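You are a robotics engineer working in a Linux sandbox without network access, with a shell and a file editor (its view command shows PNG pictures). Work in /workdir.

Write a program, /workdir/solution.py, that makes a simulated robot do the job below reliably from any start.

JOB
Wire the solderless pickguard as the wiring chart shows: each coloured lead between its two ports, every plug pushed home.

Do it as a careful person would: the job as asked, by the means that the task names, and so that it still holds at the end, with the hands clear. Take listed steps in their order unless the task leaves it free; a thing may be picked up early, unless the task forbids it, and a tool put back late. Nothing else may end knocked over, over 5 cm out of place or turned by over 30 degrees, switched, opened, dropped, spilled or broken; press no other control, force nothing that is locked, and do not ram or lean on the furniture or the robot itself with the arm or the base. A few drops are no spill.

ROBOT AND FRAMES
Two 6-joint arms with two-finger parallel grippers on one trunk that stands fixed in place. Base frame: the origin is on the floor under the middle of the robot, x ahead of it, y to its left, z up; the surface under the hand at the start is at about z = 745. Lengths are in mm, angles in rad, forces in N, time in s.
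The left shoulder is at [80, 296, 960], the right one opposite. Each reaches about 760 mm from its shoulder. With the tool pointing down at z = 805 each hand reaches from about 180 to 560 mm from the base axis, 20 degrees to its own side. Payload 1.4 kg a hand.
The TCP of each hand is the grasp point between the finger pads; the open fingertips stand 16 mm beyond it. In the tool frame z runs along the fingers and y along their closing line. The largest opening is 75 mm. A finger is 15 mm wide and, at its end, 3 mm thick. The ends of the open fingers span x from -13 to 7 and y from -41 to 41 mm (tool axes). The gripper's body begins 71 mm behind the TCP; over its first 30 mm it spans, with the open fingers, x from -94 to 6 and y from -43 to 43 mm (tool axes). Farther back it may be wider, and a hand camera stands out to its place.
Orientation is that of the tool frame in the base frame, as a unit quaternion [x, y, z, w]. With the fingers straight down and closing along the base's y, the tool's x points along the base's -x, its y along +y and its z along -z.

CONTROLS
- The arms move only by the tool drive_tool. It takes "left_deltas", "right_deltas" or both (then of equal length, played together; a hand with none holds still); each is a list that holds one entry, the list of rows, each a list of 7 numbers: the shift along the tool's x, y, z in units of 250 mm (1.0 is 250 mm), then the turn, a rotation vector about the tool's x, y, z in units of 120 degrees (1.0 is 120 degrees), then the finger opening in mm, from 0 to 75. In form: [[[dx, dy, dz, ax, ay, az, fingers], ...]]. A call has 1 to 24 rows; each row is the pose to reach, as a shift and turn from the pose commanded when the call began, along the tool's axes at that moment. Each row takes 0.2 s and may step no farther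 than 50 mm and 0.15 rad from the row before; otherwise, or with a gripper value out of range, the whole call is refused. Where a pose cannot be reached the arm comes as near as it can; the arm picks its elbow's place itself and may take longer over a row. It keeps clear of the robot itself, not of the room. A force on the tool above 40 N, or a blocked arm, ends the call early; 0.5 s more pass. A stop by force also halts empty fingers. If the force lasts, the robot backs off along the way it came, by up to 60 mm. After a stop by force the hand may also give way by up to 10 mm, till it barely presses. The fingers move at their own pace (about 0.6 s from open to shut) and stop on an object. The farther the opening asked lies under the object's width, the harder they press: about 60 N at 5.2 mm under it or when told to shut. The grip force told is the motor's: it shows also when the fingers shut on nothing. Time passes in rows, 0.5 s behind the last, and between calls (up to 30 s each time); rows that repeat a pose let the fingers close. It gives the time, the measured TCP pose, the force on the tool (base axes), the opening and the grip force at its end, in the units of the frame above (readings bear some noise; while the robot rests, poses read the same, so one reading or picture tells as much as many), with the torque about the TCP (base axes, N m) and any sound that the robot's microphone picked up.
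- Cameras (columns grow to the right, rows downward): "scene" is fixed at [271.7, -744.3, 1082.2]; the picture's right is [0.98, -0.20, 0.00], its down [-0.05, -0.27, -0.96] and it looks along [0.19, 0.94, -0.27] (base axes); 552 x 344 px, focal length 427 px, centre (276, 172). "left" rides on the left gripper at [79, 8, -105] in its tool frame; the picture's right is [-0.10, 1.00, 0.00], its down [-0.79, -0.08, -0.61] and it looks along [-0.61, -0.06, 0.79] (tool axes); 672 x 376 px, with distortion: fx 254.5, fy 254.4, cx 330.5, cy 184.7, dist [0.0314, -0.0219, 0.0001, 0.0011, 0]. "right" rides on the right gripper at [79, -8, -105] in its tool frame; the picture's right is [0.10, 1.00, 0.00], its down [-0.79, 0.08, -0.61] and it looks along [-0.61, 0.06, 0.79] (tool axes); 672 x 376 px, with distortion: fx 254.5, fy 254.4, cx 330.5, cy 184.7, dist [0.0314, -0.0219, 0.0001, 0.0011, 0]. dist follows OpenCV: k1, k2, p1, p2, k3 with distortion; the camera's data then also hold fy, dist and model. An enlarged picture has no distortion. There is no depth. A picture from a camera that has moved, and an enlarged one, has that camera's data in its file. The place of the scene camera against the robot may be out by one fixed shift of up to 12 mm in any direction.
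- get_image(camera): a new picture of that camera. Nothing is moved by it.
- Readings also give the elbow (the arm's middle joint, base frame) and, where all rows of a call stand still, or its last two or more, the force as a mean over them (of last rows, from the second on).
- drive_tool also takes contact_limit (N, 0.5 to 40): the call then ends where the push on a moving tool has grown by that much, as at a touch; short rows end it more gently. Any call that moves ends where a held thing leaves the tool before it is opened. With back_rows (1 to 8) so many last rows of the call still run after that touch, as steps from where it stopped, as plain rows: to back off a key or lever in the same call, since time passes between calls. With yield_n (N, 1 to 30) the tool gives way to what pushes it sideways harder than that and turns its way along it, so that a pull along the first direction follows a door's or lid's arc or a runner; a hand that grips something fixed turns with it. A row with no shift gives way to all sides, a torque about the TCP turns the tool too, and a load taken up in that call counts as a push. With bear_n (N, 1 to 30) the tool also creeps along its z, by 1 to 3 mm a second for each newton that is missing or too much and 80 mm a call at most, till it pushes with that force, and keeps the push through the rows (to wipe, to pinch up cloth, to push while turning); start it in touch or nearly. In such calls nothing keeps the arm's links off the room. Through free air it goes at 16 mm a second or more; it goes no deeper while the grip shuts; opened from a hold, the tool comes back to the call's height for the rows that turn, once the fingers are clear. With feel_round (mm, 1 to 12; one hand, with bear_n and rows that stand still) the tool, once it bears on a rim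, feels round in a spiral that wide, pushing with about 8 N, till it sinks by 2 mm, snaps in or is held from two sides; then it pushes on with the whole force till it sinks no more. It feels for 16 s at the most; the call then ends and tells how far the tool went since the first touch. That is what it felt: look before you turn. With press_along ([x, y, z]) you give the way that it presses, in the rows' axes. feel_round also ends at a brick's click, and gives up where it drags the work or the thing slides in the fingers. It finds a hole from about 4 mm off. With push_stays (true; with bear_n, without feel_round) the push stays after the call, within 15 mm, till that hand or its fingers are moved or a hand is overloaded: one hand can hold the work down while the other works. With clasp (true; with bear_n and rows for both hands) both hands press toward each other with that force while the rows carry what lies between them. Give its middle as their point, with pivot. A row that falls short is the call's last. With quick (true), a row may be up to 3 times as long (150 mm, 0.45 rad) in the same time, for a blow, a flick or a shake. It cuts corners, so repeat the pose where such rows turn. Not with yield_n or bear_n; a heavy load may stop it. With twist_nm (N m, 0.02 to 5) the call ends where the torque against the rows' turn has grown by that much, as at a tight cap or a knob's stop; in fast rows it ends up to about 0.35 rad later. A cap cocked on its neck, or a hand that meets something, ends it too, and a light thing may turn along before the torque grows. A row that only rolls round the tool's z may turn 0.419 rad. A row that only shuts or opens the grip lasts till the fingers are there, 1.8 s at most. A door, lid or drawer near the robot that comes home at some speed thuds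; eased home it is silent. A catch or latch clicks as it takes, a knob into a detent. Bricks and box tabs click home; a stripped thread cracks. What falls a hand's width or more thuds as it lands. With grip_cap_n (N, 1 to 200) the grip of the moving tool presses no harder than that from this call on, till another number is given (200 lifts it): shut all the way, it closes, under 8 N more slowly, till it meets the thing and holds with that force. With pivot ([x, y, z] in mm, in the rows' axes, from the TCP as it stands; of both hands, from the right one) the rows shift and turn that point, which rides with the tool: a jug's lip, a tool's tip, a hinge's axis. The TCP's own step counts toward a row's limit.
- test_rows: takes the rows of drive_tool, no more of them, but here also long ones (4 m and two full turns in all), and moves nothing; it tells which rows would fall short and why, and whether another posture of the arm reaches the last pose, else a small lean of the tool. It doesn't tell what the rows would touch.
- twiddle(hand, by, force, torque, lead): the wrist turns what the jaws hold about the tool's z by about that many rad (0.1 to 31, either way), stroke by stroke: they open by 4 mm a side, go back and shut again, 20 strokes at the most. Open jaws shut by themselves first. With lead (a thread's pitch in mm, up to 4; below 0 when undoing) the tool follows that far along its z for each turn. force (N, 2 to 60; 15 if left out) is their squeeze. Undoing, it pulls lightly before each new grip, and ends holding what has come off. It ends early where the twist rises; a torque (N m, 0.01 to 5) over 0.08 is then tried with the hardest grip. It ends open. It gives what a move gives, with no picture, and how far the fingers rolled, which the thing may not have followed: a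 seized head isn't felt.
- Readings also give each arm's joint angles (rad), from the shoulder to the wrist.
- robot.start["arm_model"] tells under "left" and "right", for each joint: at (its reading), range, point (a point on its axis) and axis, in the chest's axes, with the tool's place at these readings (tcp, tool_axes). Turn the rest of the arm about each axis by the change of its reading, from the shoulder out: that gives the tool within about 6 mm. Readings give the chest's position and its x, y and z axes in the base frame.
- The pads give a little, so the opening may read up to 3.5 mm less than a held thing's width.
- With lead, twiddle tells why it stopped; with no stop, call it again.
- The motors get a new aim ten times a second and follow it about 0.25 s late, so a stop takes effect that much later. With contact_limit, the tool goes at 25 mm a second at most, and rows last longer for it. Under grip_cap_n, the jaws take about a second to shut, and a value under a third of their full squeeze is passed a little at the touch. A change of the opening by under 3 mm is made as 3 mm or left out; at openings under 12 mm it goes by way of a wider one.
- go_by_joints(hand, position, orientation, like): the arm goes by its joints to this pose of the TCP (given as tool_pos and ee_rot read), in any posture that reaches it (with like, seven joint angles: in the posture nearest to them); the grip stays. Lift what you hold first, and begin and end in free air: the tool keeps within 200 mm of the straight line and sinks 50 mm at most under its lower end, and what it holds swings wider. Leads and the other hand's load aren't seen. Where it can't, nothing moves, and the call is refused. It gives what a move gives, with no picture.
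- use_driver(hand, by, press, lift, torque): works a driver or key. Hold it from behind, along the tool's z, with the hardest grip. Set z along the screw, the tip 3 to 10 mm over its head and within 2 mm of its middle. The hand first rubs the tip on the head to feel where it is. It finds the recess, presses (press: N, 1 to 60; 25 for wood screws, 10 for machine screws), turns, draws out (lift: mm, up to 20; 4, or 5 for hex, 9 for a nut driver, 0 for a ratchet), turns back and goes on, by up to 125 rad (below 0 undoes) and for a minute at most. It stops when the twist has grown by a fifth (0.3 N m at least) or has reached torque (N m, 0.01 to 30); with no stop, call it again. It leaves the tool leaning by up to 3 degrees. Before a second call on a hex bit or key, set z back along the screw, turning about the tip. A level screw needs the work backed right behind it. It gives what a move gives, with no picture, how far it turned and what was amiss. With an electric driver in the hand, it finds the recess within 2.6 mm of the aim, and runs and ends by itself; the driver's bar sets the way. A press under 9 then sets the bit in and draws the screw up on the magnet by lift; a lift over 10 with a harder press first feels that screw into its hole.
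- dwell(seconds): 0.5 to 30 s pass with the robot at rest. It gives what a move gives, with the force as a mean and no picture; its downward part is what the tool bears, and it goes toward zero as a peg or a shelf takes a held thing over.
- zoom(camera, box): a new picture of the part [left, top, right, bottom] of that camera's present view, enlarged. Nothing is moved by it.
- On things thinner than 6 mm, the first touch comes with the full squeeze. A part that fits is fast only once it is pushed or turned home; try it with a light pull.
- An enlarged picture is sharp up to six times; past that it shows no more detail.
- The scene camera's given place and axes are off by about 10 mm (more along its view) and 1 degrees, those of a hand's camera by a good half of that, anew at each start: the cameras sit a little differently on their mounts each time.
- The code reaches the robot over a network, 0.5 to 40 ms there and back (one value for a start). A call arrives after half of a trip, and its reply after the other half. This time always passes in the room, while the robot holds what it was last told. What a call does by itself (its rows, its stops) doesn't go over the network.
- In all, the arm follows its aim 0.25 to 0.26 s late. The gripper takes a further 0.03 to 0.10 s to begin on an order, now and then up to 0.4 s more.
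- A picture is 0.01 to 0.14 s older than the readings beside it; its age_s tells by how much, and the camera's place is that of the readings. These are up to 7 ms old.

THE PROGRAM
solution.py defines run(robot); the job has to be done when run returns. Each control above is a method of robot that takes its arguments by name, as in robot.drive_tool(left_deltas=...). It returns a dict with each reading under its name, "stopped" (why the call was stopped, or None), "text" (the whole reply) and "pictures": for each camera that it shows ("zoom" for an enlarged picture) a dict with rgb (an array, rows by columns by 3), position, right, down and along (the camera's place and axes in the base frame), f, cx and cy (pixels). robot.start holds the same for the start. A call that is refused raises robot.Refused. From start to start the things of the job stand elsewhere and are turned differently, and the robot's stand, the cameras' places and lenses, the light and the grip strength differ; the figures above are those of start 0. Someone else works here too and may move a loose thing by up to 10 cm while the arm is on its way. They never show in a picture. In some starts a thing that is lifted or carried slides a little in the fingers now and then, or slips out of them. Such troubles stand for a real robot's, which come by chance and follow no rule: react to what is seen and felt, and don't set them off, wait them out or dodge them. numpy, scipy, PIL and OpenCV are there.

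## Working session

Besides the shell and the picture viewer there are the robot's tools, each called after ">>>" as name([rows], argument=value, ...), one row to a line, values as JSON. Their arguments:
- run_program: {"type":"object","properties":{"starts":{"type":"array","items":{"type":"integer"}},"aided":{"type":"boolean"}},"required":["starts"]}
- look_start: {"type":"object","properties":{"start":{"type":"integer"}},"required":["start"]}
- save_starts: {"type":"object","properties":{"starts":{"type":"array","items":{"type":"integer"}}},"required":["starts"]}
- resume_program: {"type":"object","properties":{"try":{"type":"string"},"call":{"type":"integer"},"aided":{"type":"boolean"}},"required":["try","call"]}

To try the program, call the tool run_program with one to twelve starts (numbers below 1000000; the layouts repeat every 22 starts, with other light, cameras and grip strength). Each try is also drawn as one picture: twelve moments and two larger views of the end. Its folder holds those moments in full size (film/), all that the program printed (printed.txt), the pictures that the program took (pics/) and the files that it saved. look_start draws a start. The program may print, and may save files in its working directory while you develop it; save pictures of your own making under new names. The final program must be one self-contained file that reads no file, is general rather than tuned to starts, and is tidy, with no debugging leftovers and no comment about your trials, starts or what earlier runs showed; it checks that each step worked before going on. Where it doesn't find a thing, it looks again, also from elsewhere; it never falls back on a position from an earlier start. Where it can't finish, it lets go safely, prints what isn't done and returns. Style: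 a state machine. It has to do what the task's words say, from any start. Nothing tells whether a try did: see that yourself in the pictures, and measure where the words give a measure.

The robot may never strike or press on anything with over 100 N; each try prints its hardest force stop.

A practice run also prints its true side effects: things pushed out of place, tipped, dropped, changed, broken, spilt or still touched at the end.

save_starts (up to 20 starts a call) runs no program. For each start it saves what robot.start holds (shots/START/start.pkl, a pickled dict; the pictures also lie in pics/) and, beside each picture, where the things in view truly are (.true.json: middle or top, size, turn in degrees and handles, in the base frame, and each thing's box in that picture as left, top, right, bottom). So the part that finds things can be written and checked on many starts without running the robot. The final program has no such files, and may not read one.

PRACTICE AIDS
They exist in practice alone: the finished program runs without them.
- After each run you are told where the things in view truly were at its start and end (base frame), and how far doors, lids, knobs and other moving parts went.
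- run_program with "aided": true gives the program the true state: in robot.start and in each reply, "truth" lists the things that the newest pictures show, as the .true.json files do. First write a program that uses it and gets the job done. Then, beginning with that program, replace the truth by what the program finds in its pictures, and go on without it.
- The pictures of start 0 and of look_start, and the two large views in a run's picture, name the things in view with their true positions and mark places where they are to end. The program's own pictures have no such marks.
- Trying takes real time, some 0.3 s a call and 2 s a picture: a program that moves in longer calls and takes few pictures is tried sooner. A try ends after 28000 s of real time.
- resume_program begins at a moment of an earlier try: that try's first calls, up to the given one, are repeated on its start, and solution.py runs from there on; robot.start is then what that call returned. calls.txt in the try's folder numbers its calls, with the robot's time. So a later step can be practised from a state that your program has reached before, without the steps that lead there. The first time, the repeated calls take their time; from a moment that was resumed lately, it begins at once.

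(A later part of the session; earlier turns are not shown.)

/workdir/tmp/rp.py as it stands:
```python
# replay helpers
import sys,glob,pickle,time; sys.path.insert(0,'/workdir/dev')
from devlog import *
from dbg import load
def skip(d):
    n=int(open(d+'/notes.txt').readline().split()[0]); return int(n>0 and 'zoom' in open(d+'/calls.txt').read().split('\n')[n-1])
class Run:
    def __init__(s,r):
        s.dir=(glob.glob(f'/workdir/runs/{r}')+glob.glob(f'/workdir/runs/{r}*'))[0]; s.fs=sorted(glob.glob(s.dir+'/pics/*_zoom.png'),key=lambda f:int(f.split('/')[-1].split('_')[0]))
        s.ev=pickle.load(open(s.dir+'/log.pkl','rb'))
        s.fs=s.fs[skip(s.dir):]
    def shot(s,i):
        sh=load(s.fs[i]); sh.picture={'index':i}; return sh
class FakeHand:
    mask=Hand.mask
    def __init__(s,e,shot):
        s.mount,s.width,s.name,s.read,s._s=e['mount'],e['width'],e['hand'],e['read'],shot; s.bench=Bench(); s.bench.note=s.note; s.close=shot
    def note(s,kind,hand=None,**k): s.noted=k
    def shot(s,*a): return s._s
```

```bash
cd /workdir; cat dev/plugs.py
```

```text
from bench import *

# ---------------------------------------------------------------------------
# Seeing plugs: in a hole, between the pads, and free
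# ---------------------------------------------------------------------------


def camera_at(hand, port):
    """The camera's frame for the last enlarged picture, by the fixed parts round a port."""
    shot, camera, fixed = hand.close, hand.pose @ hand.mount, hand.bench.fixed_edges
    edges = partial(hand.bench.shown, fixed[np.linalg.norm(fixed.point - HOLES[port], axis=1) < 70])
    trace, socket = Trace(shot, edges(camera[:3, 3]), camera), inv(camera) @ shift(*HOLES[port])
    if len(trace) < 40:
        return camera
    start = slid(camera, shot, trace.best_shift(2.5 * shot.f / socket[2, 3]), socket[2, 3])
    return Fit([shot], edges, camera, doubt(socket, 0.7, 0.2), (5, 4, 3, 2, 2), start).camera


def sight_standing(hand, plug):
    """The frame of a plug in its hole, from the last enlarged picture; None if it is not there.

    In a rack it may be turned; in a port it may stand askew on a cord.
    """
    if plug.hole in RACK_HOLES:
        camera, spread = hand.pose @ hand.mount, ((1.2, 1.2, 0.4), (4, 4, 10))
        guesses = [plug.frame_in(plug.hole) @ turn("z", yaw) for yaw in (0, -18, 18)]
    else:
        camera, spread = camera_at(hand, plug.hole), ((0.1, 0.5, 1.5), (2, 0.5, 2))
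        guesses = [plug.frame_in(plug.hole, 0.3 * abs(tilt)) @ turn("x", tilt) for tilt in (0, -5, 5)]
    fits = [Fit([hand.close], standing_plug, inv(guess) @ camera, doubt(inv(camera) @ guess, *spread), (14, 10, 6, 4, 3, 2, 2))
            for guess in guesses]
    best = max(fits, key=lambda fit: fit.good)
    hand.bench.note('standing', hand, fit=best, plug=plug, frame=camera @ inv(best.camera))  # DEV
    return camera @ inv(best.camera) if best.share > 0.36 and best.count > 50 else None


def stands_proud(standing):
    """Whether either side of a plug is off the top of its port."""
    return apply(standing, [(0, -6, 0), (0, 6, 0)])[:, 2].max() > PORT_TOP + 0.8


def looks_empty(hand, port):
    """Whether the last enlarged picture shows the dark mouth of a port in its white top."""
    mouth = np.mgrid[-1:2, -2:3, 0:1].reshape(3, -1).T
    rim = [*product((-4, 4), range(-4, 5, 2), [0]), *product((-2, 0, 2), (-5.2, 5.2), [0])]
    dark, light = (colour_at(hand.close, hand.pose @ hand.mount, HOLES[port] + points) for points in (mouth, rim))
    return dark is not None and light is not None and dark.mean() < 0.45 * light.min()


def sight_held(hand):
    """Find how the plug sits between the pads, from its four level edges in the last enlarged picture.

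    How far it is from the camera hardly shows, and is kept; but a long shift is taken as a slide along its axis.
    """
    shot, eye, middle = hand.close, hand.mount[:3, 3], apply(hand.hold, MIDDLE)
    sight = unit((middle - eye) * (1, 0, 1))
    across, steps, clear = np.cross((0, 1, 0), sight), np.arange(-24, 24, 0.1), []
    for strip in (np.arange(-2.4, 2.5, 0.2), np.r_[-5.1:-4.1:0.1, 4.2:5.2:0.1]):
        grid = middle + steps[:, None, None] * across + strip[:, None] * (0, 1, 0)
        profile = np.log(shot.sample(shot.smooth, shot.project(apply(inv(hand.mount), grid))) + 12).mean(1)
        change = np.linalg.norm(np.roll(profile, 3, 0) - np.roll(profile, -3, 0), axis=1)
        clear.append(change / (change + 0.17))
    corners = (-1.6, 0, -6.6), (-4, 0, 1), (-4.45, 0, BODY), (4, 0, 15.8)
    tilts, shifts = np.arange(-15, 15.1, 0.5), np.arange(-7, 7.01, 0.1)
    seen = np.array([apply(about(middle, turn("y", tilt)) @ hand.hold, corners) for tilt in tilts]) - eye
    places = (seen @ across + (0.4, 1, 0, -1)) / (seen @ sight) * ((middle - eye) @ sight)
    score = sum(np.interp(places[:, k, None] + shifts, steps, profile)
                for k, profile in enumerate((clear[0], clear[1], (clear[0] + clear[1]) / 2, clear[1])))
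    i, j = np.unravel_index((score - 0.03 * shifts ** 2 - 0.013 * tilts[:, None] ** 2).argmax(), score.shape)
    near, axis = np.clip(shifts[j], -2, 2), hand.hold[:3, 2]
    hand.hold = shift(*(near * across + (shifts[j] - near) * axis / (axis @ across))) @ about(middle, turn("y", tilts[i])) @ hand.hold
    hand.bench.note('held', hand, hold=hand.hold, a=shifts[j], t=tilts[i], sc=score[i, j], pics=[shot.picture['index']])  # DEV


def likeness(rgb, colour):
    """From 1 to 0: how like a lead's colour some colours, as shares of white, are."""
    return 1 / (1 + (unlike(rgb, colour) / 3.5) ** 4)


@lru_cache(None)
def plug_looks():
    """A free plug in many attitudes, seen along z: its turn, and for each of its features a place, a map and a weight."""
    looks = []
    for k in range(200):
        view = Rot.from_euler("YZ", (np.arccos(1 - (k + 0.5) / 100), 2.39996 * k)).as_matrix()
        edges = plug_outline(MIDDLE - 180 * view[2])
        across = np.cross(edges.along, view[2])
        length = np.linalg.norm(across, axis=1).cumsum()
        some = np.searchsorted(length, (np.arange(40) + 0.5) / 40 * length[-1])
        edges, across = edges[some], unit(across[some])
        outward = across * np.sign((across * edges.out).sum(1, keepdims=True))
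        points = np.vstack([edges.point + outward * (edges.round[:, None] + mm) for mm in (0, -1.5, 1.5)]) - MIDDLE
        points /= 1 + points @ view[2][:, None] / 180
        parts, weights = 8 + edges.colour.argmin(1), np.float32(np.repeat((1, 0.6, -0.6), 40) * (length[-1] * STEP) ** 0.3)
        for roll in range(0, 360, 12):
            R = turn("z", roll)[:3, :3] @ view
            directions = np.round(np.arctan2(edges.along @ R[1], edges.along @ R[0]) / np.pi * 8).astype(int) % 8
            looks.append((R, points @ R[:2].T, np.r_[directions, parts, parts], weights))
    return looks


class PlugSearch:
    """The search for a free plug in an enlarged picture, near a frame that it is expected to have before the camera.

    `parts` is a second picture. What stands out from the background, and has the lead's colour or is black, shows in its red
    or its green; its blue shows the lead's colour alone.
    """

    def __init__(self, shot, white, colour, expected, trust):
        self.shot, self.parts, self.expected, self.trust, self.fits = shot, copy(shot), expected, trust, []
        self.point = apply(expected, MIDDLE)
        self.pixels_per_mm = shot.f / self.point[2]
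        background = cv2.medianBlur(shot.rgb, min(int(24 * self.pixels_per_mm) * 2 + 1, 255))
        change = np.log((shot.smooth + 12) / (background + 12.0))
        apart = (change.mean(2) / 0.2) ** 2 + change.var(2) / 0.042 ** 2
        body = likeness(shot.smooth / white, colour)
        nose = (1 - body * (colour != "black")) / (1 + ((shot.smooth / white).mean(2) / 0.33) ** 6)
        self.parts.smooth = np.float32(np.dstack([apart / (1 + apart), body, nose]) @ ((60, 60, 0), (40, 0, 100), (0, 40, 0)))

    def feature_maps(self, plane, half):
        """For each square mm of a plane before the camera: the edges in eight directions, the body and the nose."""
        shot, grid = self.shot, np.mgrid[-half:half + 1, -half:half + 1, 0:1].reshape(3, 2 * half + 1, -1).T
        pixels = shot.project(apply(plane, grid))
        rgb, parts = (shot.sample(cv2.GaussianBlur(image, (0, 0), 0.4 * self.pixels_per_mm), pixels)
                      for image in (shot.smooth, self.parts.smooth))
        gx, gy = (cv2.Sobel(np.log(rgb + 12), -1, *d, ksize=1) for d in ((1, 0), (0, 1)))
        change = np.array([np.linalg.norm(gy * np.cos(a) - gx * np.sin(a), axis=2) for a in np.arange(8) * np.pi / 8])
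        change = np.maximum(0, change - np.roll(change, 4, 0))
        maps = [*(cv2.GaussianBlur(c / (c + 0.15), (0, 0), 0.5) for c in change), parts[..., 0] / 100, parts[..., 1] / 100]
        return np.float32(maps) * (shot.inside(pixels) & (shot.sample(shot.covered, pixels) == 0))

    def guesses(self, reach, spread):
        """Frames that the plug may have, within `reach` mm and `spread` degrees of the expected one."""
        right, found, guesses = unit(np.cross((0, 1, 0), self.point)), [], []
        plane = frame(np.c_[right, np.cross(unit(self.point), right), unit(self.point)], self.point)
        windows = sliding_window_view(self.feature_maps(plane, reach + 25), (2 * reach + 1,) * 2, (1, 2))
        attitude = (inv(plane) @ self.expected)[:3, :3]
        for R, places, kinds, weights in plug_looks():
            for scale in (0.88, 1.0, 1.14) if (R * attitude).sum() > 0.99 + 2 * np.cos(spread * DEGREE) else ():
                x, y = np.round(places.T * scale).astype(int) + 25
                score = np.tensordot(weights, windows[kinds, y, x], 1)
                found.append((score.max(), np.unravel_index(score.argmax(), score.shape), scale, R))
        for _, (row, column), scale, R in sorted(found, key=lambda item: -item[0])[:500]:
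            plug = frame(plane[:3, :3] @ R, apply(plane, (column - reach, row - reach, 0)) / scale) @ shift(*-MIDDLE)
            if all(angle(plug, other) > 20 or np.linalg.norm((plug - other)[:2, 3]) > 8 for other in guesses):
                guesses.append(plug)
            if len(guesses) > spread / 5:
                break
        return guesses

    def fit(self, start, way=0):
        """Fit the plug from a guess of its frame: by its outline first (way 0), or by edges farther off (1) or near (2).

        The merit counts the length of the edges that are found, against those that are missing, and the outline's contrast.
        """
        mm, prior = self.pixels_per_mm, inv(start)
        information = doubt(start @ shift(*MIDDLE), 12, 10)
        rough = Fit([self.parts], plug_outline, prior, information, () if way else np.ceil(np.array((3, 2.2, 1.5, 1)) * mm))
        reaches = np.geomspace(max(3, (0.7, 2.4, 0.9)[way] * mm), 2, 7 if way else 4).round()
        fit = Fit([self.shot], loose_plug, prior, information, reaches, rough.camera)
        if fit.count < 60:
            return
        trace, plug = fit.traces[0], inv(fit.camera)
        edges, view = trace.edges, unit(trace.edges.point)
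        length = np.linalg.norm(np.cross(edges.along, view), axis=1) * STEP * self.point[2] / edges.point[:, 2] / 50
        found = np.minimum(1, 3 * fit.clear) / (1 + (fit.miss / max(0.9, 0.16 * mm)) ** 4)
        inside, outside = self.shot.sample(self.parts.smooth, [trace.pixels + s * mm * trace.normal for s in (-1, 1)]) / 100
        contrast = np.where(apply(fit.camera, edges.point)[:, 2] < 0, *(inside - outside).T[1::-1])
        facing = np.clip(np.minimum(-(edges.front * view).sum(1), (edges.back * view).sum(1)) / 0.15, 0, 1)
        fit.merit = length @ np.where(edges.round > 0, found - 0.4 + 0.7 * contrast, (found - 0.1) * facing)
        fit.likeness = inside[:, 2].mean()
        fit.surprise = min(1, angle(plug, self.expected) / 60) + ((plug - self.expected)[2, 3] / 60) ** 2
        self.fits.append(fit)

    def best(self, number):
        """The best fits that differ from each other."""
        best = []
        for fit in sorted(self.fits, key=lambda fit: self.trust * fit.surprise - fit.merit):
            if len(best) < number and all(angle(fit.camera, other.camera) > 8 for other in best):
                best.append(fit)
        return best

    def run(self, reach, spread):
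        """The best fit, or None. The body looks alike from several sides, so the best ones are also tried turned over."""
        guesses, dice = self.guesses(reach, spread), np.random.default_rng(0)
        guesses += [shift(*(apply(guess, MIDDLE) - self.point)) @ self.expected for guess in (self.expected, *guesses[:2])]
        for guess, way in product(guesses, (0, 1)):
            self.fit(guess, way)
        for fit, yaw, flip in product(self.best(2), (0, 90, 180, 270), (0, 180)):
            self.fit(inv(fit.camera) @ about(MIDDLE, turn("z", yaw) @ turn("x", flip)))
        for _ in range(3):
            for fit, way in product(self.best(3), (0, 1, 2) * 2):
                jolt = about(MIDDLE, twist(dice.normal(0, (0.7, 0.7, 0.7, 0.14, 0.14, 0.14))))
                self.fit(shift(*(self.point * dice.normal(0, 0.05))) @ inv(fit.camera) @ jolt, way)
        return next(iter(self.best(1)), None)


def sight_loose(hand, colour, expected, reach, spread, trust):
    """The frame of a free plug, or None. It is searched within `reach` mm and `spread` degrees of an expected frame.

    `trust` is how much the expected attitude and distance count.
    """
    camera = hand.pose @ hand.mount
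    expected = inv(camera) @ expected
    shot = hand.shot(apply(hand.mount @ expected, MIDDLE), np.clip(0.72 * expected[2, 3] / (reach + 14), 1.5, 5.5))
    best = PlugSearch(shot, hand.white, colour, expected, trust).run(reach, spread)
    best and hand.bench.note('loose', hand, fit=best, frame=camera @ inv(best.camera), expected=expected, merit=best.merit, colour=colour, white=hand.white, args=(reach, spread, trust))  # DEV
    return camera @ inv(best.camera) if best and best.merit > 0.3 and best.likeness > 0.2 else None


def patches(hand, colour):
    """Places where the last wide picture shows a patch of a lead's colour, about as big as a plug; the clearest first."""
    shot, camera, bench = hand.wide, hand.pose @ hand.mount, hand.bench
    flat, boxes = np.mgrid[-190:136:2, -430:380:2].reshape(2, -1).T, bench.boxes()
    places = np.c_[flat, bench.clear_height(flat, 0.1) + 7]
    grid = places.reshape(163, -1, 3)
    seen = apply(inv(camera), grid)
    pixels = shot.project(seen)
    sockets = [apply(inv(camera), [*product(*box.reshape(3, 2))]) for box in boxes if box[5] >= PORT_TOP]
    hidden = shot.covered | shot.silhouette([hull for hull in sockets if hull[:, 2].min() > 10], 1)
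    shown = shot.inside(pixels) & (seen[..., 2] > 50) & (shot.sample(hidden, pixels) == 0)
    shown &= ~behind(places, camera[:3, 3], boxes).reshape(shown.shape)
    like = np.float32(likeness(shot.sample(shot.smooth, pixels) / hand.white, colour) * shown)
    score = cv2.blur(cv2.erode(like, np.ones((3, 3))), (3, 3)) - 1.2 * cv2.blur(like, (19, 19))
    peaks = (score > 0.2) & (score >= cv2.dilate(score, np.ones((19, 19))))
    return grid[peaks][np.argsort(-score[peaks])][:5]
```

View /workdir/tmp/m.png

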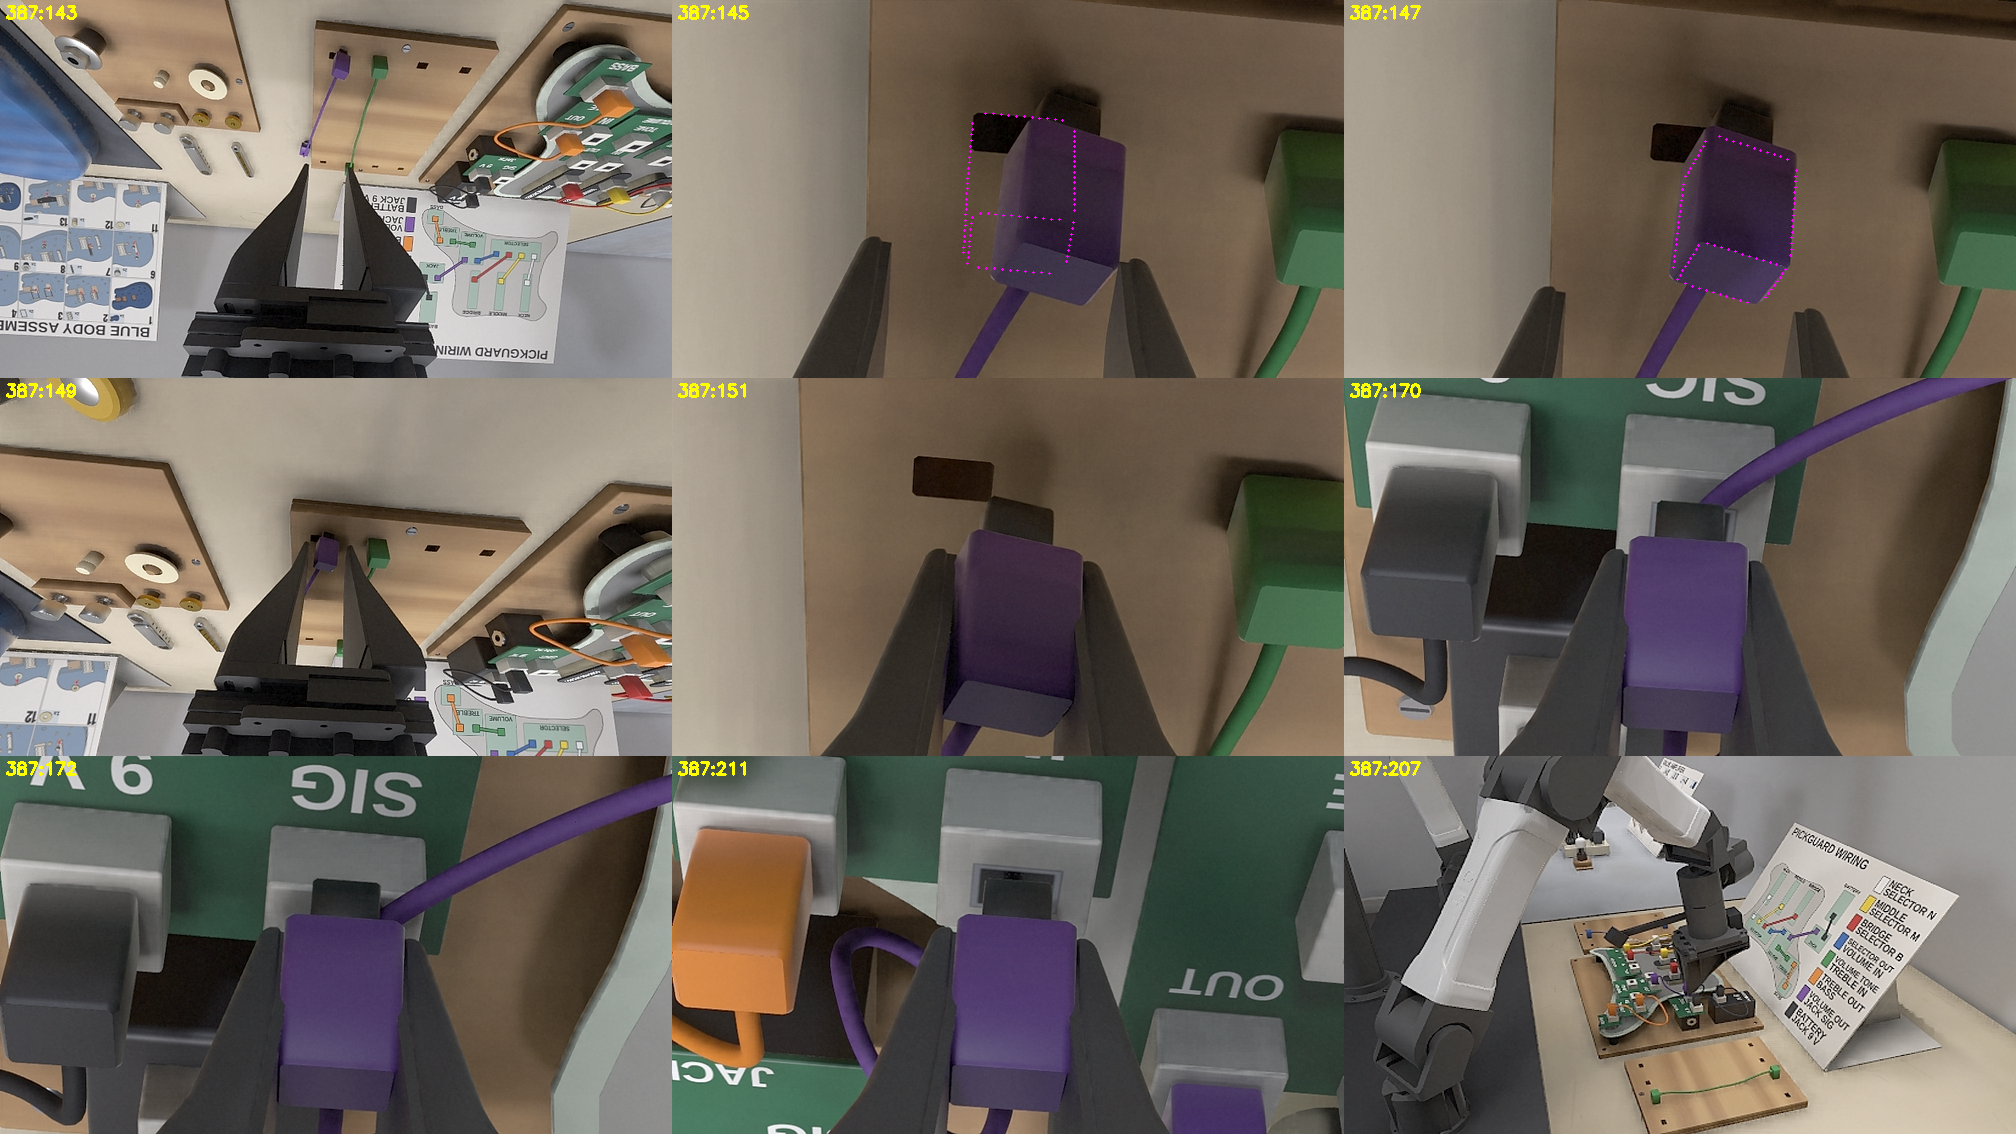

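```bash
cd /workdir/tmp; cat gv.py; cat gv2.py; python gv.py purple "JACK SIG" 041
```

```text
import os
from rp import *
L={0:(420,45),2:(420,45),6:(420,45),8:(420,45),1:(470,-5),9:(470,-5),11:(470,-5),3:(470,45),7:(470,45),10:(470,45),12:(470,45),4:(470,-105),5:(420,-105),21:(420,-105),13:(370,45),16:(370,45),18:(370,45),20:(370,45),14:(470,-55),15:(370,-55),17:(370,-5),19:(420,95)}
ims=[]
col,port=sys.argv[1],sys.argv[2]
for run in sys.argv[3:]:
    for d in sorted(glob.glob(f'/workdir/runs/{run}_start*')):
        if not os.path.exists(d+'/log.pkl'): continue
        R=Run(os.path.basename(d)); st=int(d.split('start')[1])
        ev=[e for e in R.ev if e['kind']=='standing' and e['plug'][0]==col and e['plug'][2]==port and e['pose'][2,3]>150]
        if not ev: continue
        s=R.shot(ev[-1]['pics'][0]); im=cv2.resize(s.rgb[:,:,::-1],(336,189),interpolation=cv2.INTER_AREA); im=(255*(im/255.)**.7).astype(np.uint8)[:,:300].copy()
        cv2.putText(im,f'{run}:{st} {L[st%22]} {ev[-1]["frame"][2,3]:.1f}',(3,14),0,.45,(0,255,255),2); ims.append((L[st%22][::-1],im))
ims=[im for _,im in sorted(ims,key=lambda a:a[0])]
cols=6
while len(ims)%cols: ims.append(ims[0]*0)
cv2.imwrite('/workdir/tmp/m.png',np.vstack([np.hstack(ims[k:k+cols]) for k in range(0,len(ims),cols)]))
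# pictures taken while lining up over a port (last insertion there): gv2.py PORT layouts runs...
import os
from rp import *
L={0:(420,45),2:(420,45),6:(420,45),8:(420,45),1:(470,-5),9:(470,-5),11:(470,-5),3:(470,45),7:(470,45),10:(470,45),12:(470,45),4:(470,-105),5:(420,-105),21:(420,-105),13:(370,45),16:(370,45),18:(370,45),20:(370,45),14:(470,-55),15:(370,-55),17:(370,-5),19:(420,95)}
ims=[]
ports=sys.argv[1].split(',')
for run in sys.argv[2:]:
    for d in sorted(glob.glob(f'/workdir/runs/{run}_start*')):
        if not os.path.exists(d+'/log.pkl'): continue
        R=Run(os.path.basename(d)); st=int(d.split('start')[1])
        for port in ports:
            ev=[a for a,b in zip(R.ev,R.ev[1:]) if a['kind']=='held' and b['kind']=='line' and np.linalg.norm((a['pose']@a['hold'])[:2,3]-HOLES[port][:2])<6]
            if not ev: continue
            s=R.shot(ev[-1]['pics'][0]); im=cv2.resize(s.rgb[:,:,::-1],(336,189),interpolation=cv2.INTER_AREA); im=(255*(im/255.)**.7).astype(np.uint8)[:170,55:280].copy()
            cv2.putText(im,f'{run}:{st} {L[st%22]}',(3,164),0,.45,(0,255,255),2); ims.append(((port,L[st%22][::-1]),im))
ims=[im for _,im in sorted(ims,key=lambda a:a[0])]
cols=8
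while len(ims)%cols: ims.append(ims[0]*0)
cv2.imwrite('/workdir/tmp/m.png',np.vstack([np.hstack(ims[k:k+cols]) for k in range(0,len(ims),cols)]))
```

```bash
cd /workdir; cat dev/plan.py; sed -n 1,110p dev/model.py
```

```text
from pair import *

# ---------------------------------------------------------------------------
# Planning. Where a hand cannot reach a port, it puts its plug into a free one
# for the time being, and the plugs are then moved on one at a time.
# ---------------------------------------------------------------------------

LONG_LEAN = 24

# Each side of the board is wired from the outside in, so that no slack lies on a free port.
LEFT_LEADS, RIGHT_LEADS, MIDDLE_LEAD = ("white", "yellow", "red"), ("orange", "black", "purple", "green"), "blue"


def least_lean(hand, place):
    """The least lean with which a hand works at a place with ease, else at all; None if it is out of reach."""
    for lean in LEANS:
        room = min(hand.room(shift(5, 0, 0) @ grasp_pose(place, lean, height)) for height in (30, 0))
        if room > (0.2 if lean < LONG_LEAN else 0.1):
            return lean
    return None


def spans(a, b):
    """Whether a cord is long enough for plugs in these two ports."""
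    return np.linalg.norm(HOLES[a] - HOLES[b]) < CORD - 30


def in_line(a, b):
    """Whether the cord of a plug in one port is likely to lie on another."""
    x, y, _ = HOLES[b] - HOLES[a]
    return x > 25 and abs(y) < 0.9 * x


def left_of(a, b):
    """Whether one place is left of another. Of two that are nearly in line, the nearer counts as the left one."""
    return (a - b) @ (-0.1, 1, 0) > 0


def crosses(start, goal, fixed):
    """Whether a plug has to pass its partner on its way, which leaves a coil in the cord."""
    return left_of(start, fixed) != left_of(goal, fixed)


def outward(colour):
    """The side of the board, along its y, on which the slack of a lead is laid."""
    return 1 if colour in LEFT_LEADS else -1


def is_outer(colour, port):
    """Whether a port is the one of its lead's two on the side of the slack."""
    a, b = CHART[colour]
    return port == (a if left_of(HOLES[a], HOLES[b]) == (outward(colour) > 0) else b)


def lifted_way(colour, start, port, fixed):
    """The way to a port for a plug whose partner is seated: so high that the cord does not drag round other plugs.

    A plug that ends up as the outer one goes out with the slack before it comes in.
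    """
    outer = fixed in CHART[colour] and is_outer(colour, port)
    end = HOLES[fixed] + (8, 100 * outward(colour), 0) if outer else HOLES[port]
    places = np.linspace(start, end, 7)
    apart = np.linalg.norm((places - HOLES[fixed])[:, :2], axis=1)
    places[:, 2] = PORT_TOP + np.sqrt(np.maximum((CORD - 42) ** 2 - apart ** 2, 35 ** 2))
    return places


class Planner:
    def __init__(self, bench):
        self.hands, self.to_base = bench.hands, inv(bench.base)
        self.lean = {(hand, port): least_lean(hand, HOLES[port]) for hand in self.hands for port in PORTS}
        self.misses = Counter()

    @contextmanager
    def trying(self, hand, port):
        """A hand that falls short of a port has to lean more there. One that misses it had better use another."""
        try:
            yield
        except OutOfReach:
            self.lean[hand, port] = next((lean for lean in LEANS if lean > (self.lean[hand, port] or 99) + 4), None)
            self.walks.cache_clear()
            raise
        except Missed:
            self.misses[hand, port] += 1
            self.walks.cache_clear()
            raise

    def strain(self, hand, port, lean):
        """The cost of plugging into a port, in moves of a plug. An arm that has to lean far aims badly."""
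        return lean / 100 + 1.5 * (lean >= LONG_LEAN) + 10 * (lean > LONG_LEAN) + 3 * self.misses[hand, port]

    def leftward(self, place):
        return apply(self.to_base, place)[1]

    def nearest_hand(self, place):
        """The lean and the hand that best reach a place."""
        options = [(least_lean(hand, place) or 99, hand) for hand in self.hands]
        lean, hand = min(options, key=lambda option: (option[0], -option[1].side * self.leftward(place)))
        if lean not in LEANS:
            raise Trouble("a plug is out of reach")
        return lean, hand

    def mover(self, a, b):
        """The strain, the lean and the hand that take a plug from one port to another; None if neither hand can."""
        leans = {hand: max(self.lean[hand, a], self.lean[hand, b]) for hand in self.hands
                 if self.lean[hand, a] and self.lean[hand, b]}
        options = [(self.strain(hand, b, lean), lean, hand) for hand, lean in leans.items()]
        side = self.leftward((HOLES[a] + HOLES[b]) / 2)
        return min(options, key=lambda option: (option[0], -option[2].side * side), default=None)

    @lru_cache(None)
    def walks(self, goal, taken):
        """For each pair of ports that a lead's plugs may stand in: the cost of going on to the goal, and the next pair."""
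        best, queue = {}, [(0.0, goal, goal), (0.0, goal[::-1], goal)]
        free = [port for port in PORTS if port not in taken]
        movers = {pair: self.mover(*pair) for pair in product(PORTS, PORTS)}
        while queue:
            cost, pair, after = heapq.heappop(queue)
            if pair in best:
                continue
            best[pair] = cost, after
            for k, port in product((0, 1), free):
                moved, fixed = pair[k], pair[1 - k]
                before = (fixed, port) if k else (port, fixed)
                if before not in best and port not in pair and spans(port, fixed) and movers[port, moved]:
                    risk = 4 * crosses(HOLES[port], HOLES[moved], HOLES[fixed]) + 5 * in_line(fixed, moved)
                    heapq.heappush(queue, (cost + 1 + movers[port, moved][0] + risk, before, pair))
        return best

    def ports_for(self, hand):
        """The ports that a hand can serve, with the plug as it holds it or may catch it, and the strain of each."""
        limit = max(LEANS[0], lean_of(hand.hold) + 3.9) if hand.plug else LEANS[-1]
        leans = {port: self.lean[hand, port] or 99 for port in PORTS}
        return {port: self.strain(hand, port, lean) for port, lean in leans.items() if lean <= limit}

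    def first_ports(self, colour, taken, left, right):
        """The best two ports to put a lead's plugs into first, among those given for each hand."""
        options = [(cost + 4 * left_of(HOLES[b], HOLES[a]) + left[a] + right[b], (a, b))
                   for (a, b), (cost, _) in self.walks(CHART[colour], taken).items()
                   if a in left and b in right and taken.isdisjoint((a, b))]
        if not options:
            raise Trouble(f"the ports of the {colour} lead are out of reach")
        return min(options)[1]

    def order(self):
        """The side of the board that is farther from the robot's middle comes first, while the other's ports are free."""
        sides = LEFT_LEADS + RIGHT_LEADS if self.leftward(np.zeros(3)) > 0 else RIGHT_LEADS + LEFT_LEADS
        return [*sides, MIDDLE_LEAD]


def doubtful(planner, plugs, side):
    """Those plugs on one side of the board that do not show well down in their ports, seen from above."""
    plugs = [plug for plug in plugs if (HOLES[plug.hole][1] + 30) * side > 0]
    if not plugs:
        return
    place = np.array([-75, 40 if side > 0 else -90, 170])
    hand = planner.nearest_hand(place * (1, 1, 0.3))[1]
    travel(hand, pointing(place, 15), 75)
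    hand.fix()
    for plug in plugs:
        hand.close = hand.shot(apply(inv(hand.pose), HOLES[plug.hole] + 9 * UP), 5.5)
        standing = sight_standing(hand, plug)
        if standing is None or stands_proud(standing):
            yield plug
from geo import *

# ---------------------------------------------------------------------------
# The parts, in mm. The board's frame has its origin on the bench top, midway
# between the two racks, with x along the racked leads and z up.
# ---------------------------------------------------------------------------

PORTS = {
    "SELECTOR N": (-37, 99), "SELECTOR M": (-37, 71), "SELECTOR B": (-37, 43), "SELECTOR OUT": (-37, 15),
    "NECK": (20, 90), "MIDDLE": (20, 32), "BRIDGE": (20, -26),
    "VOLUME IN": (-20, -24), "VOLUME OUT": (-20, -52), "VOLUME TONE": (-53, -38),
    "TREBLE IN": (-57, -81), "TREBLE OUT": (-57, -109), "BASS": (-101, -123),
    "JACK SIG": (22, -106), "JACK 9V": (22, -134), "BATTERY": (64, -120),
}
CHART = {
    "white": ("NECK", "SELECTOR N"), "yellow": ("MIDDLE", "SELECTOR M"), "red": ("BRIDGE", "SELECTOR B"),
    "blue": ("SELECTOR OUT", "VOLUME IN"), "green": ("VOLUME TONE", "TREBLE IN"), "orange": ("TREBLE OUT", "BASS"),
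    "purple": ("VOLUME OUT", "JACK SIG"), "black": ("BATTERY", "JACK 9V"),
}
COLOURS = {
    "white": (0.93, 0.93, 0.97), "yellow": (0.99, 0.82, 0.19), "red": (0.69, 0.19, 0.17), "blue": (0.22, 0.36, 0.68),
    "green": (0.26, 0.47, 0.25), "orange": (0.93, 0.49, 0.17), "purple": (0.43, 0.26, 0.53),
    "black": (0.22, 0.18, 0.17), "wood": (0.74, 0.57, 0.41),
}
CIRCUIT_BOARDS = [(-68, -26, 2, 112), (-79, -11, -65, -11), (-86, -46, -121, -69), (-120, -90, -140, -106),
                  (-9, 33, -147, -93)]
RACK_ROWS, RACK_ENDS = (205, 243, 281, 319, -205, -243, -281, -319), (-80, 80)
PORT_TOP, DECK, RACK_TOP, BASE_TOP = 57.1, 46.65, 14.0, 10.0
RACK_HOLES = {f"rack {x:+d} {y:+d}": (x, y) for y in RACK_ROWS for x in RACK_ENDS}
HOLES = {**{name: np.array([*xy, PORT_TOP]) for name, xy in PORTS.items()},
         **{name: np.array([*xy, RACK_TOP]) for name, xy in RACK_HOLES.items()}}

# A plug's frame lies under its body, with x toward the cord and the nose down.
NOSE, BODY, CORD = 7.0, 17.0, 147.5
BOOT, MIDDLE = np.array([7.5, 0.0, 12.0]), np.array([0.0, 0.0, 8.5])
STRAIGHT = unit(np.array([1.0, 0.0, 0.17]))

DARK, LIGHT, ANY = (0.33, 0.33, 0.33), (-0.33, -0.33, -0.33), (0.0, 0.0, 0.0)
GREEN, WHITE, WOOD = (1.0, -0.4, 0.0), (-0.7, 0.3, -0.3), (-0.6, 0.0, 1.2)
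UP = np.array([0.0, 0.0, 1.0])


class Edges:
    """Points along edges. One shows where the eye is before its face `front` and behind its face `back`.

    `out` points away from the part, `round` is the edge's radius, and `colour` weighs the change of
    red, green and blue on the way out.
    """

    FIELDS = ("point", "along", "out", "front", "back", "round", "colour")

    def __init__(self, *arrays):
        for name, array in zip(self.FIELDS, arrays):
            setattr(self, name, np.asarray(array, float))

    def __len__(self):
        return len(self.point)

    def __getitem__(self, which):
        return Edges(*(getattr(self, name)[which] for name in self.FIELDS))

    @classmethod
    def join(cls, parts):
        return cls(*(np.concatenate([getattr(part, name) for part in parts]) for name in cls.FIELDS))

    @classmethod
    def line(cls, a, b, out, colour, step, front=None, back=None, radius=0.0):
        a, b = np.array(a, float), np.array(b, float)
        n = max(1, round(np.linalg.norm(b - a) / step))
        points = a + (np.arange(n)[:, None] + 0.5) / n * (b - a)
        same = (unit(b - a), out, np.zeros(3) if front is None else front, np.zeros(3) if back is None else back)
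        return cls(points, *(np.tile(v, (n, 1)) for v in same), np.full(n, radius), np.tile(colour, (n, 1)))

    @classmethod
    def rim(cls, x0, x1, y0, y1, z, colour, step, margin, side=0):
        """A level rectangle: all of it (side 0), or where its walls are hidden (1) or seen (-1)."""
        parts = []
        for a, b, out in (((x0, y0 + margin), (x0, y1 - margin), (-1, 0, 0)), ((x1, y0 + margin), (x1, y1 - margin), (1, 0, 0)),
                          ((x0 + margin, y0), (x1 - margin, y0), (0, -1, 0)), ((x0 + margin, y1), (x1 - margin, y1), (0, 1, 0))):
            parts.append(cls.line((*a, z), (*b, z), out, colour, step, UP, side * np.array(out)))
        return cls.join(parts)

    @classmethod
    def box(cls, bounds, colour, step, radius=0.0, margin=0.7):
        """The outline of a box, from whichever side it is seen."""
        ends = np.reshape(bounds, (3, 2)) + [radius, -radius]
        parts = []
        for k in range(3):
            i, j = (k + 1) % 3, (k + 2) % 3
            for si, sj in ((0, 0), (0, 1), (1, 0), (1, 1)):
                a, b = np.zeros(3), np.zeros(3)
                a[[i, j, k]] = ends[i, si], ends[j, sj], ends[k, 0] + margin
                b[[i, j, k]] = ends[i, si], ends[j, sj], ends[k, 1] - margin
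                m, n = np.eye(3)[i] * (2 * si - 1), np.eye(3)[j] * (2 * sj - 1)
                if b[k] > a[k]:
                    parts += [cls.line(a, b, m + n, colour, step, f, g, radius) for f, g in ((m, n), (n, m))]
        return cls.join(parts)

    @property
    def surface(self):
        return self.point + unit(self.out) * self.round[:, None]

    def moved(self, T):
        R = T[:3, :3].T
        return Edges(apply(T, self.point), self.along @ R, self.out @ R, self.front @ R, self.back @ R,
                     self.round, self.colour)

    def seen_from(self, eye):
        view = eye - self.point
        return self[((self.front * view).sum(1) >= 0) & ((self.back * view).sum(1) <= 0)]
```

View /workdir/tmp/m.png

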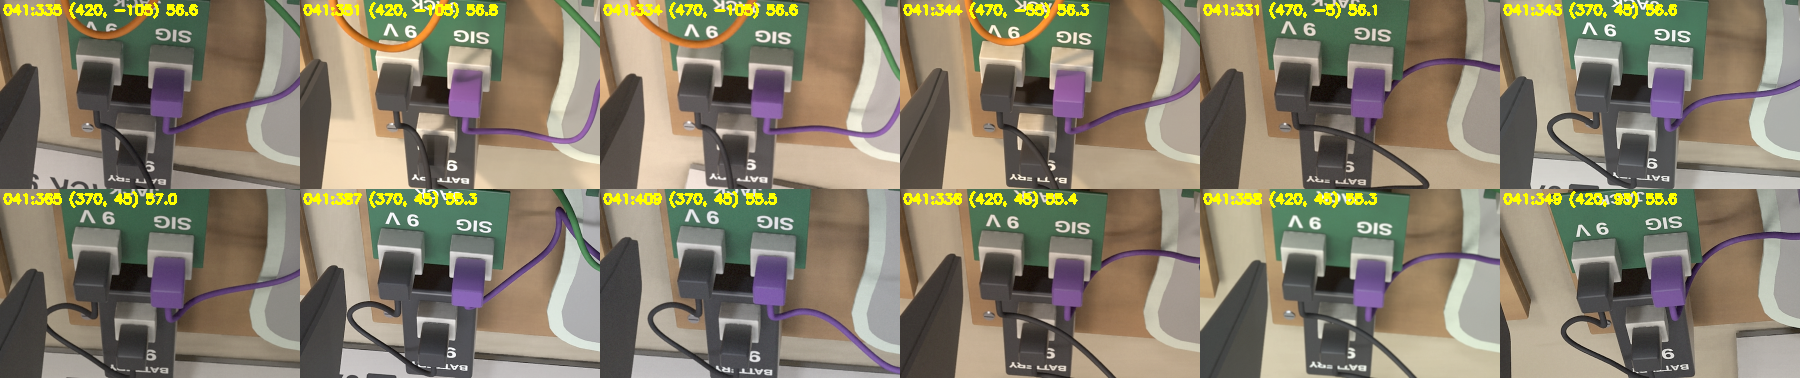

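```bash
cd /workdir/tmp; python gv2.py "JACK SIG" 036 038 039 041
```

```text
(no output)
```

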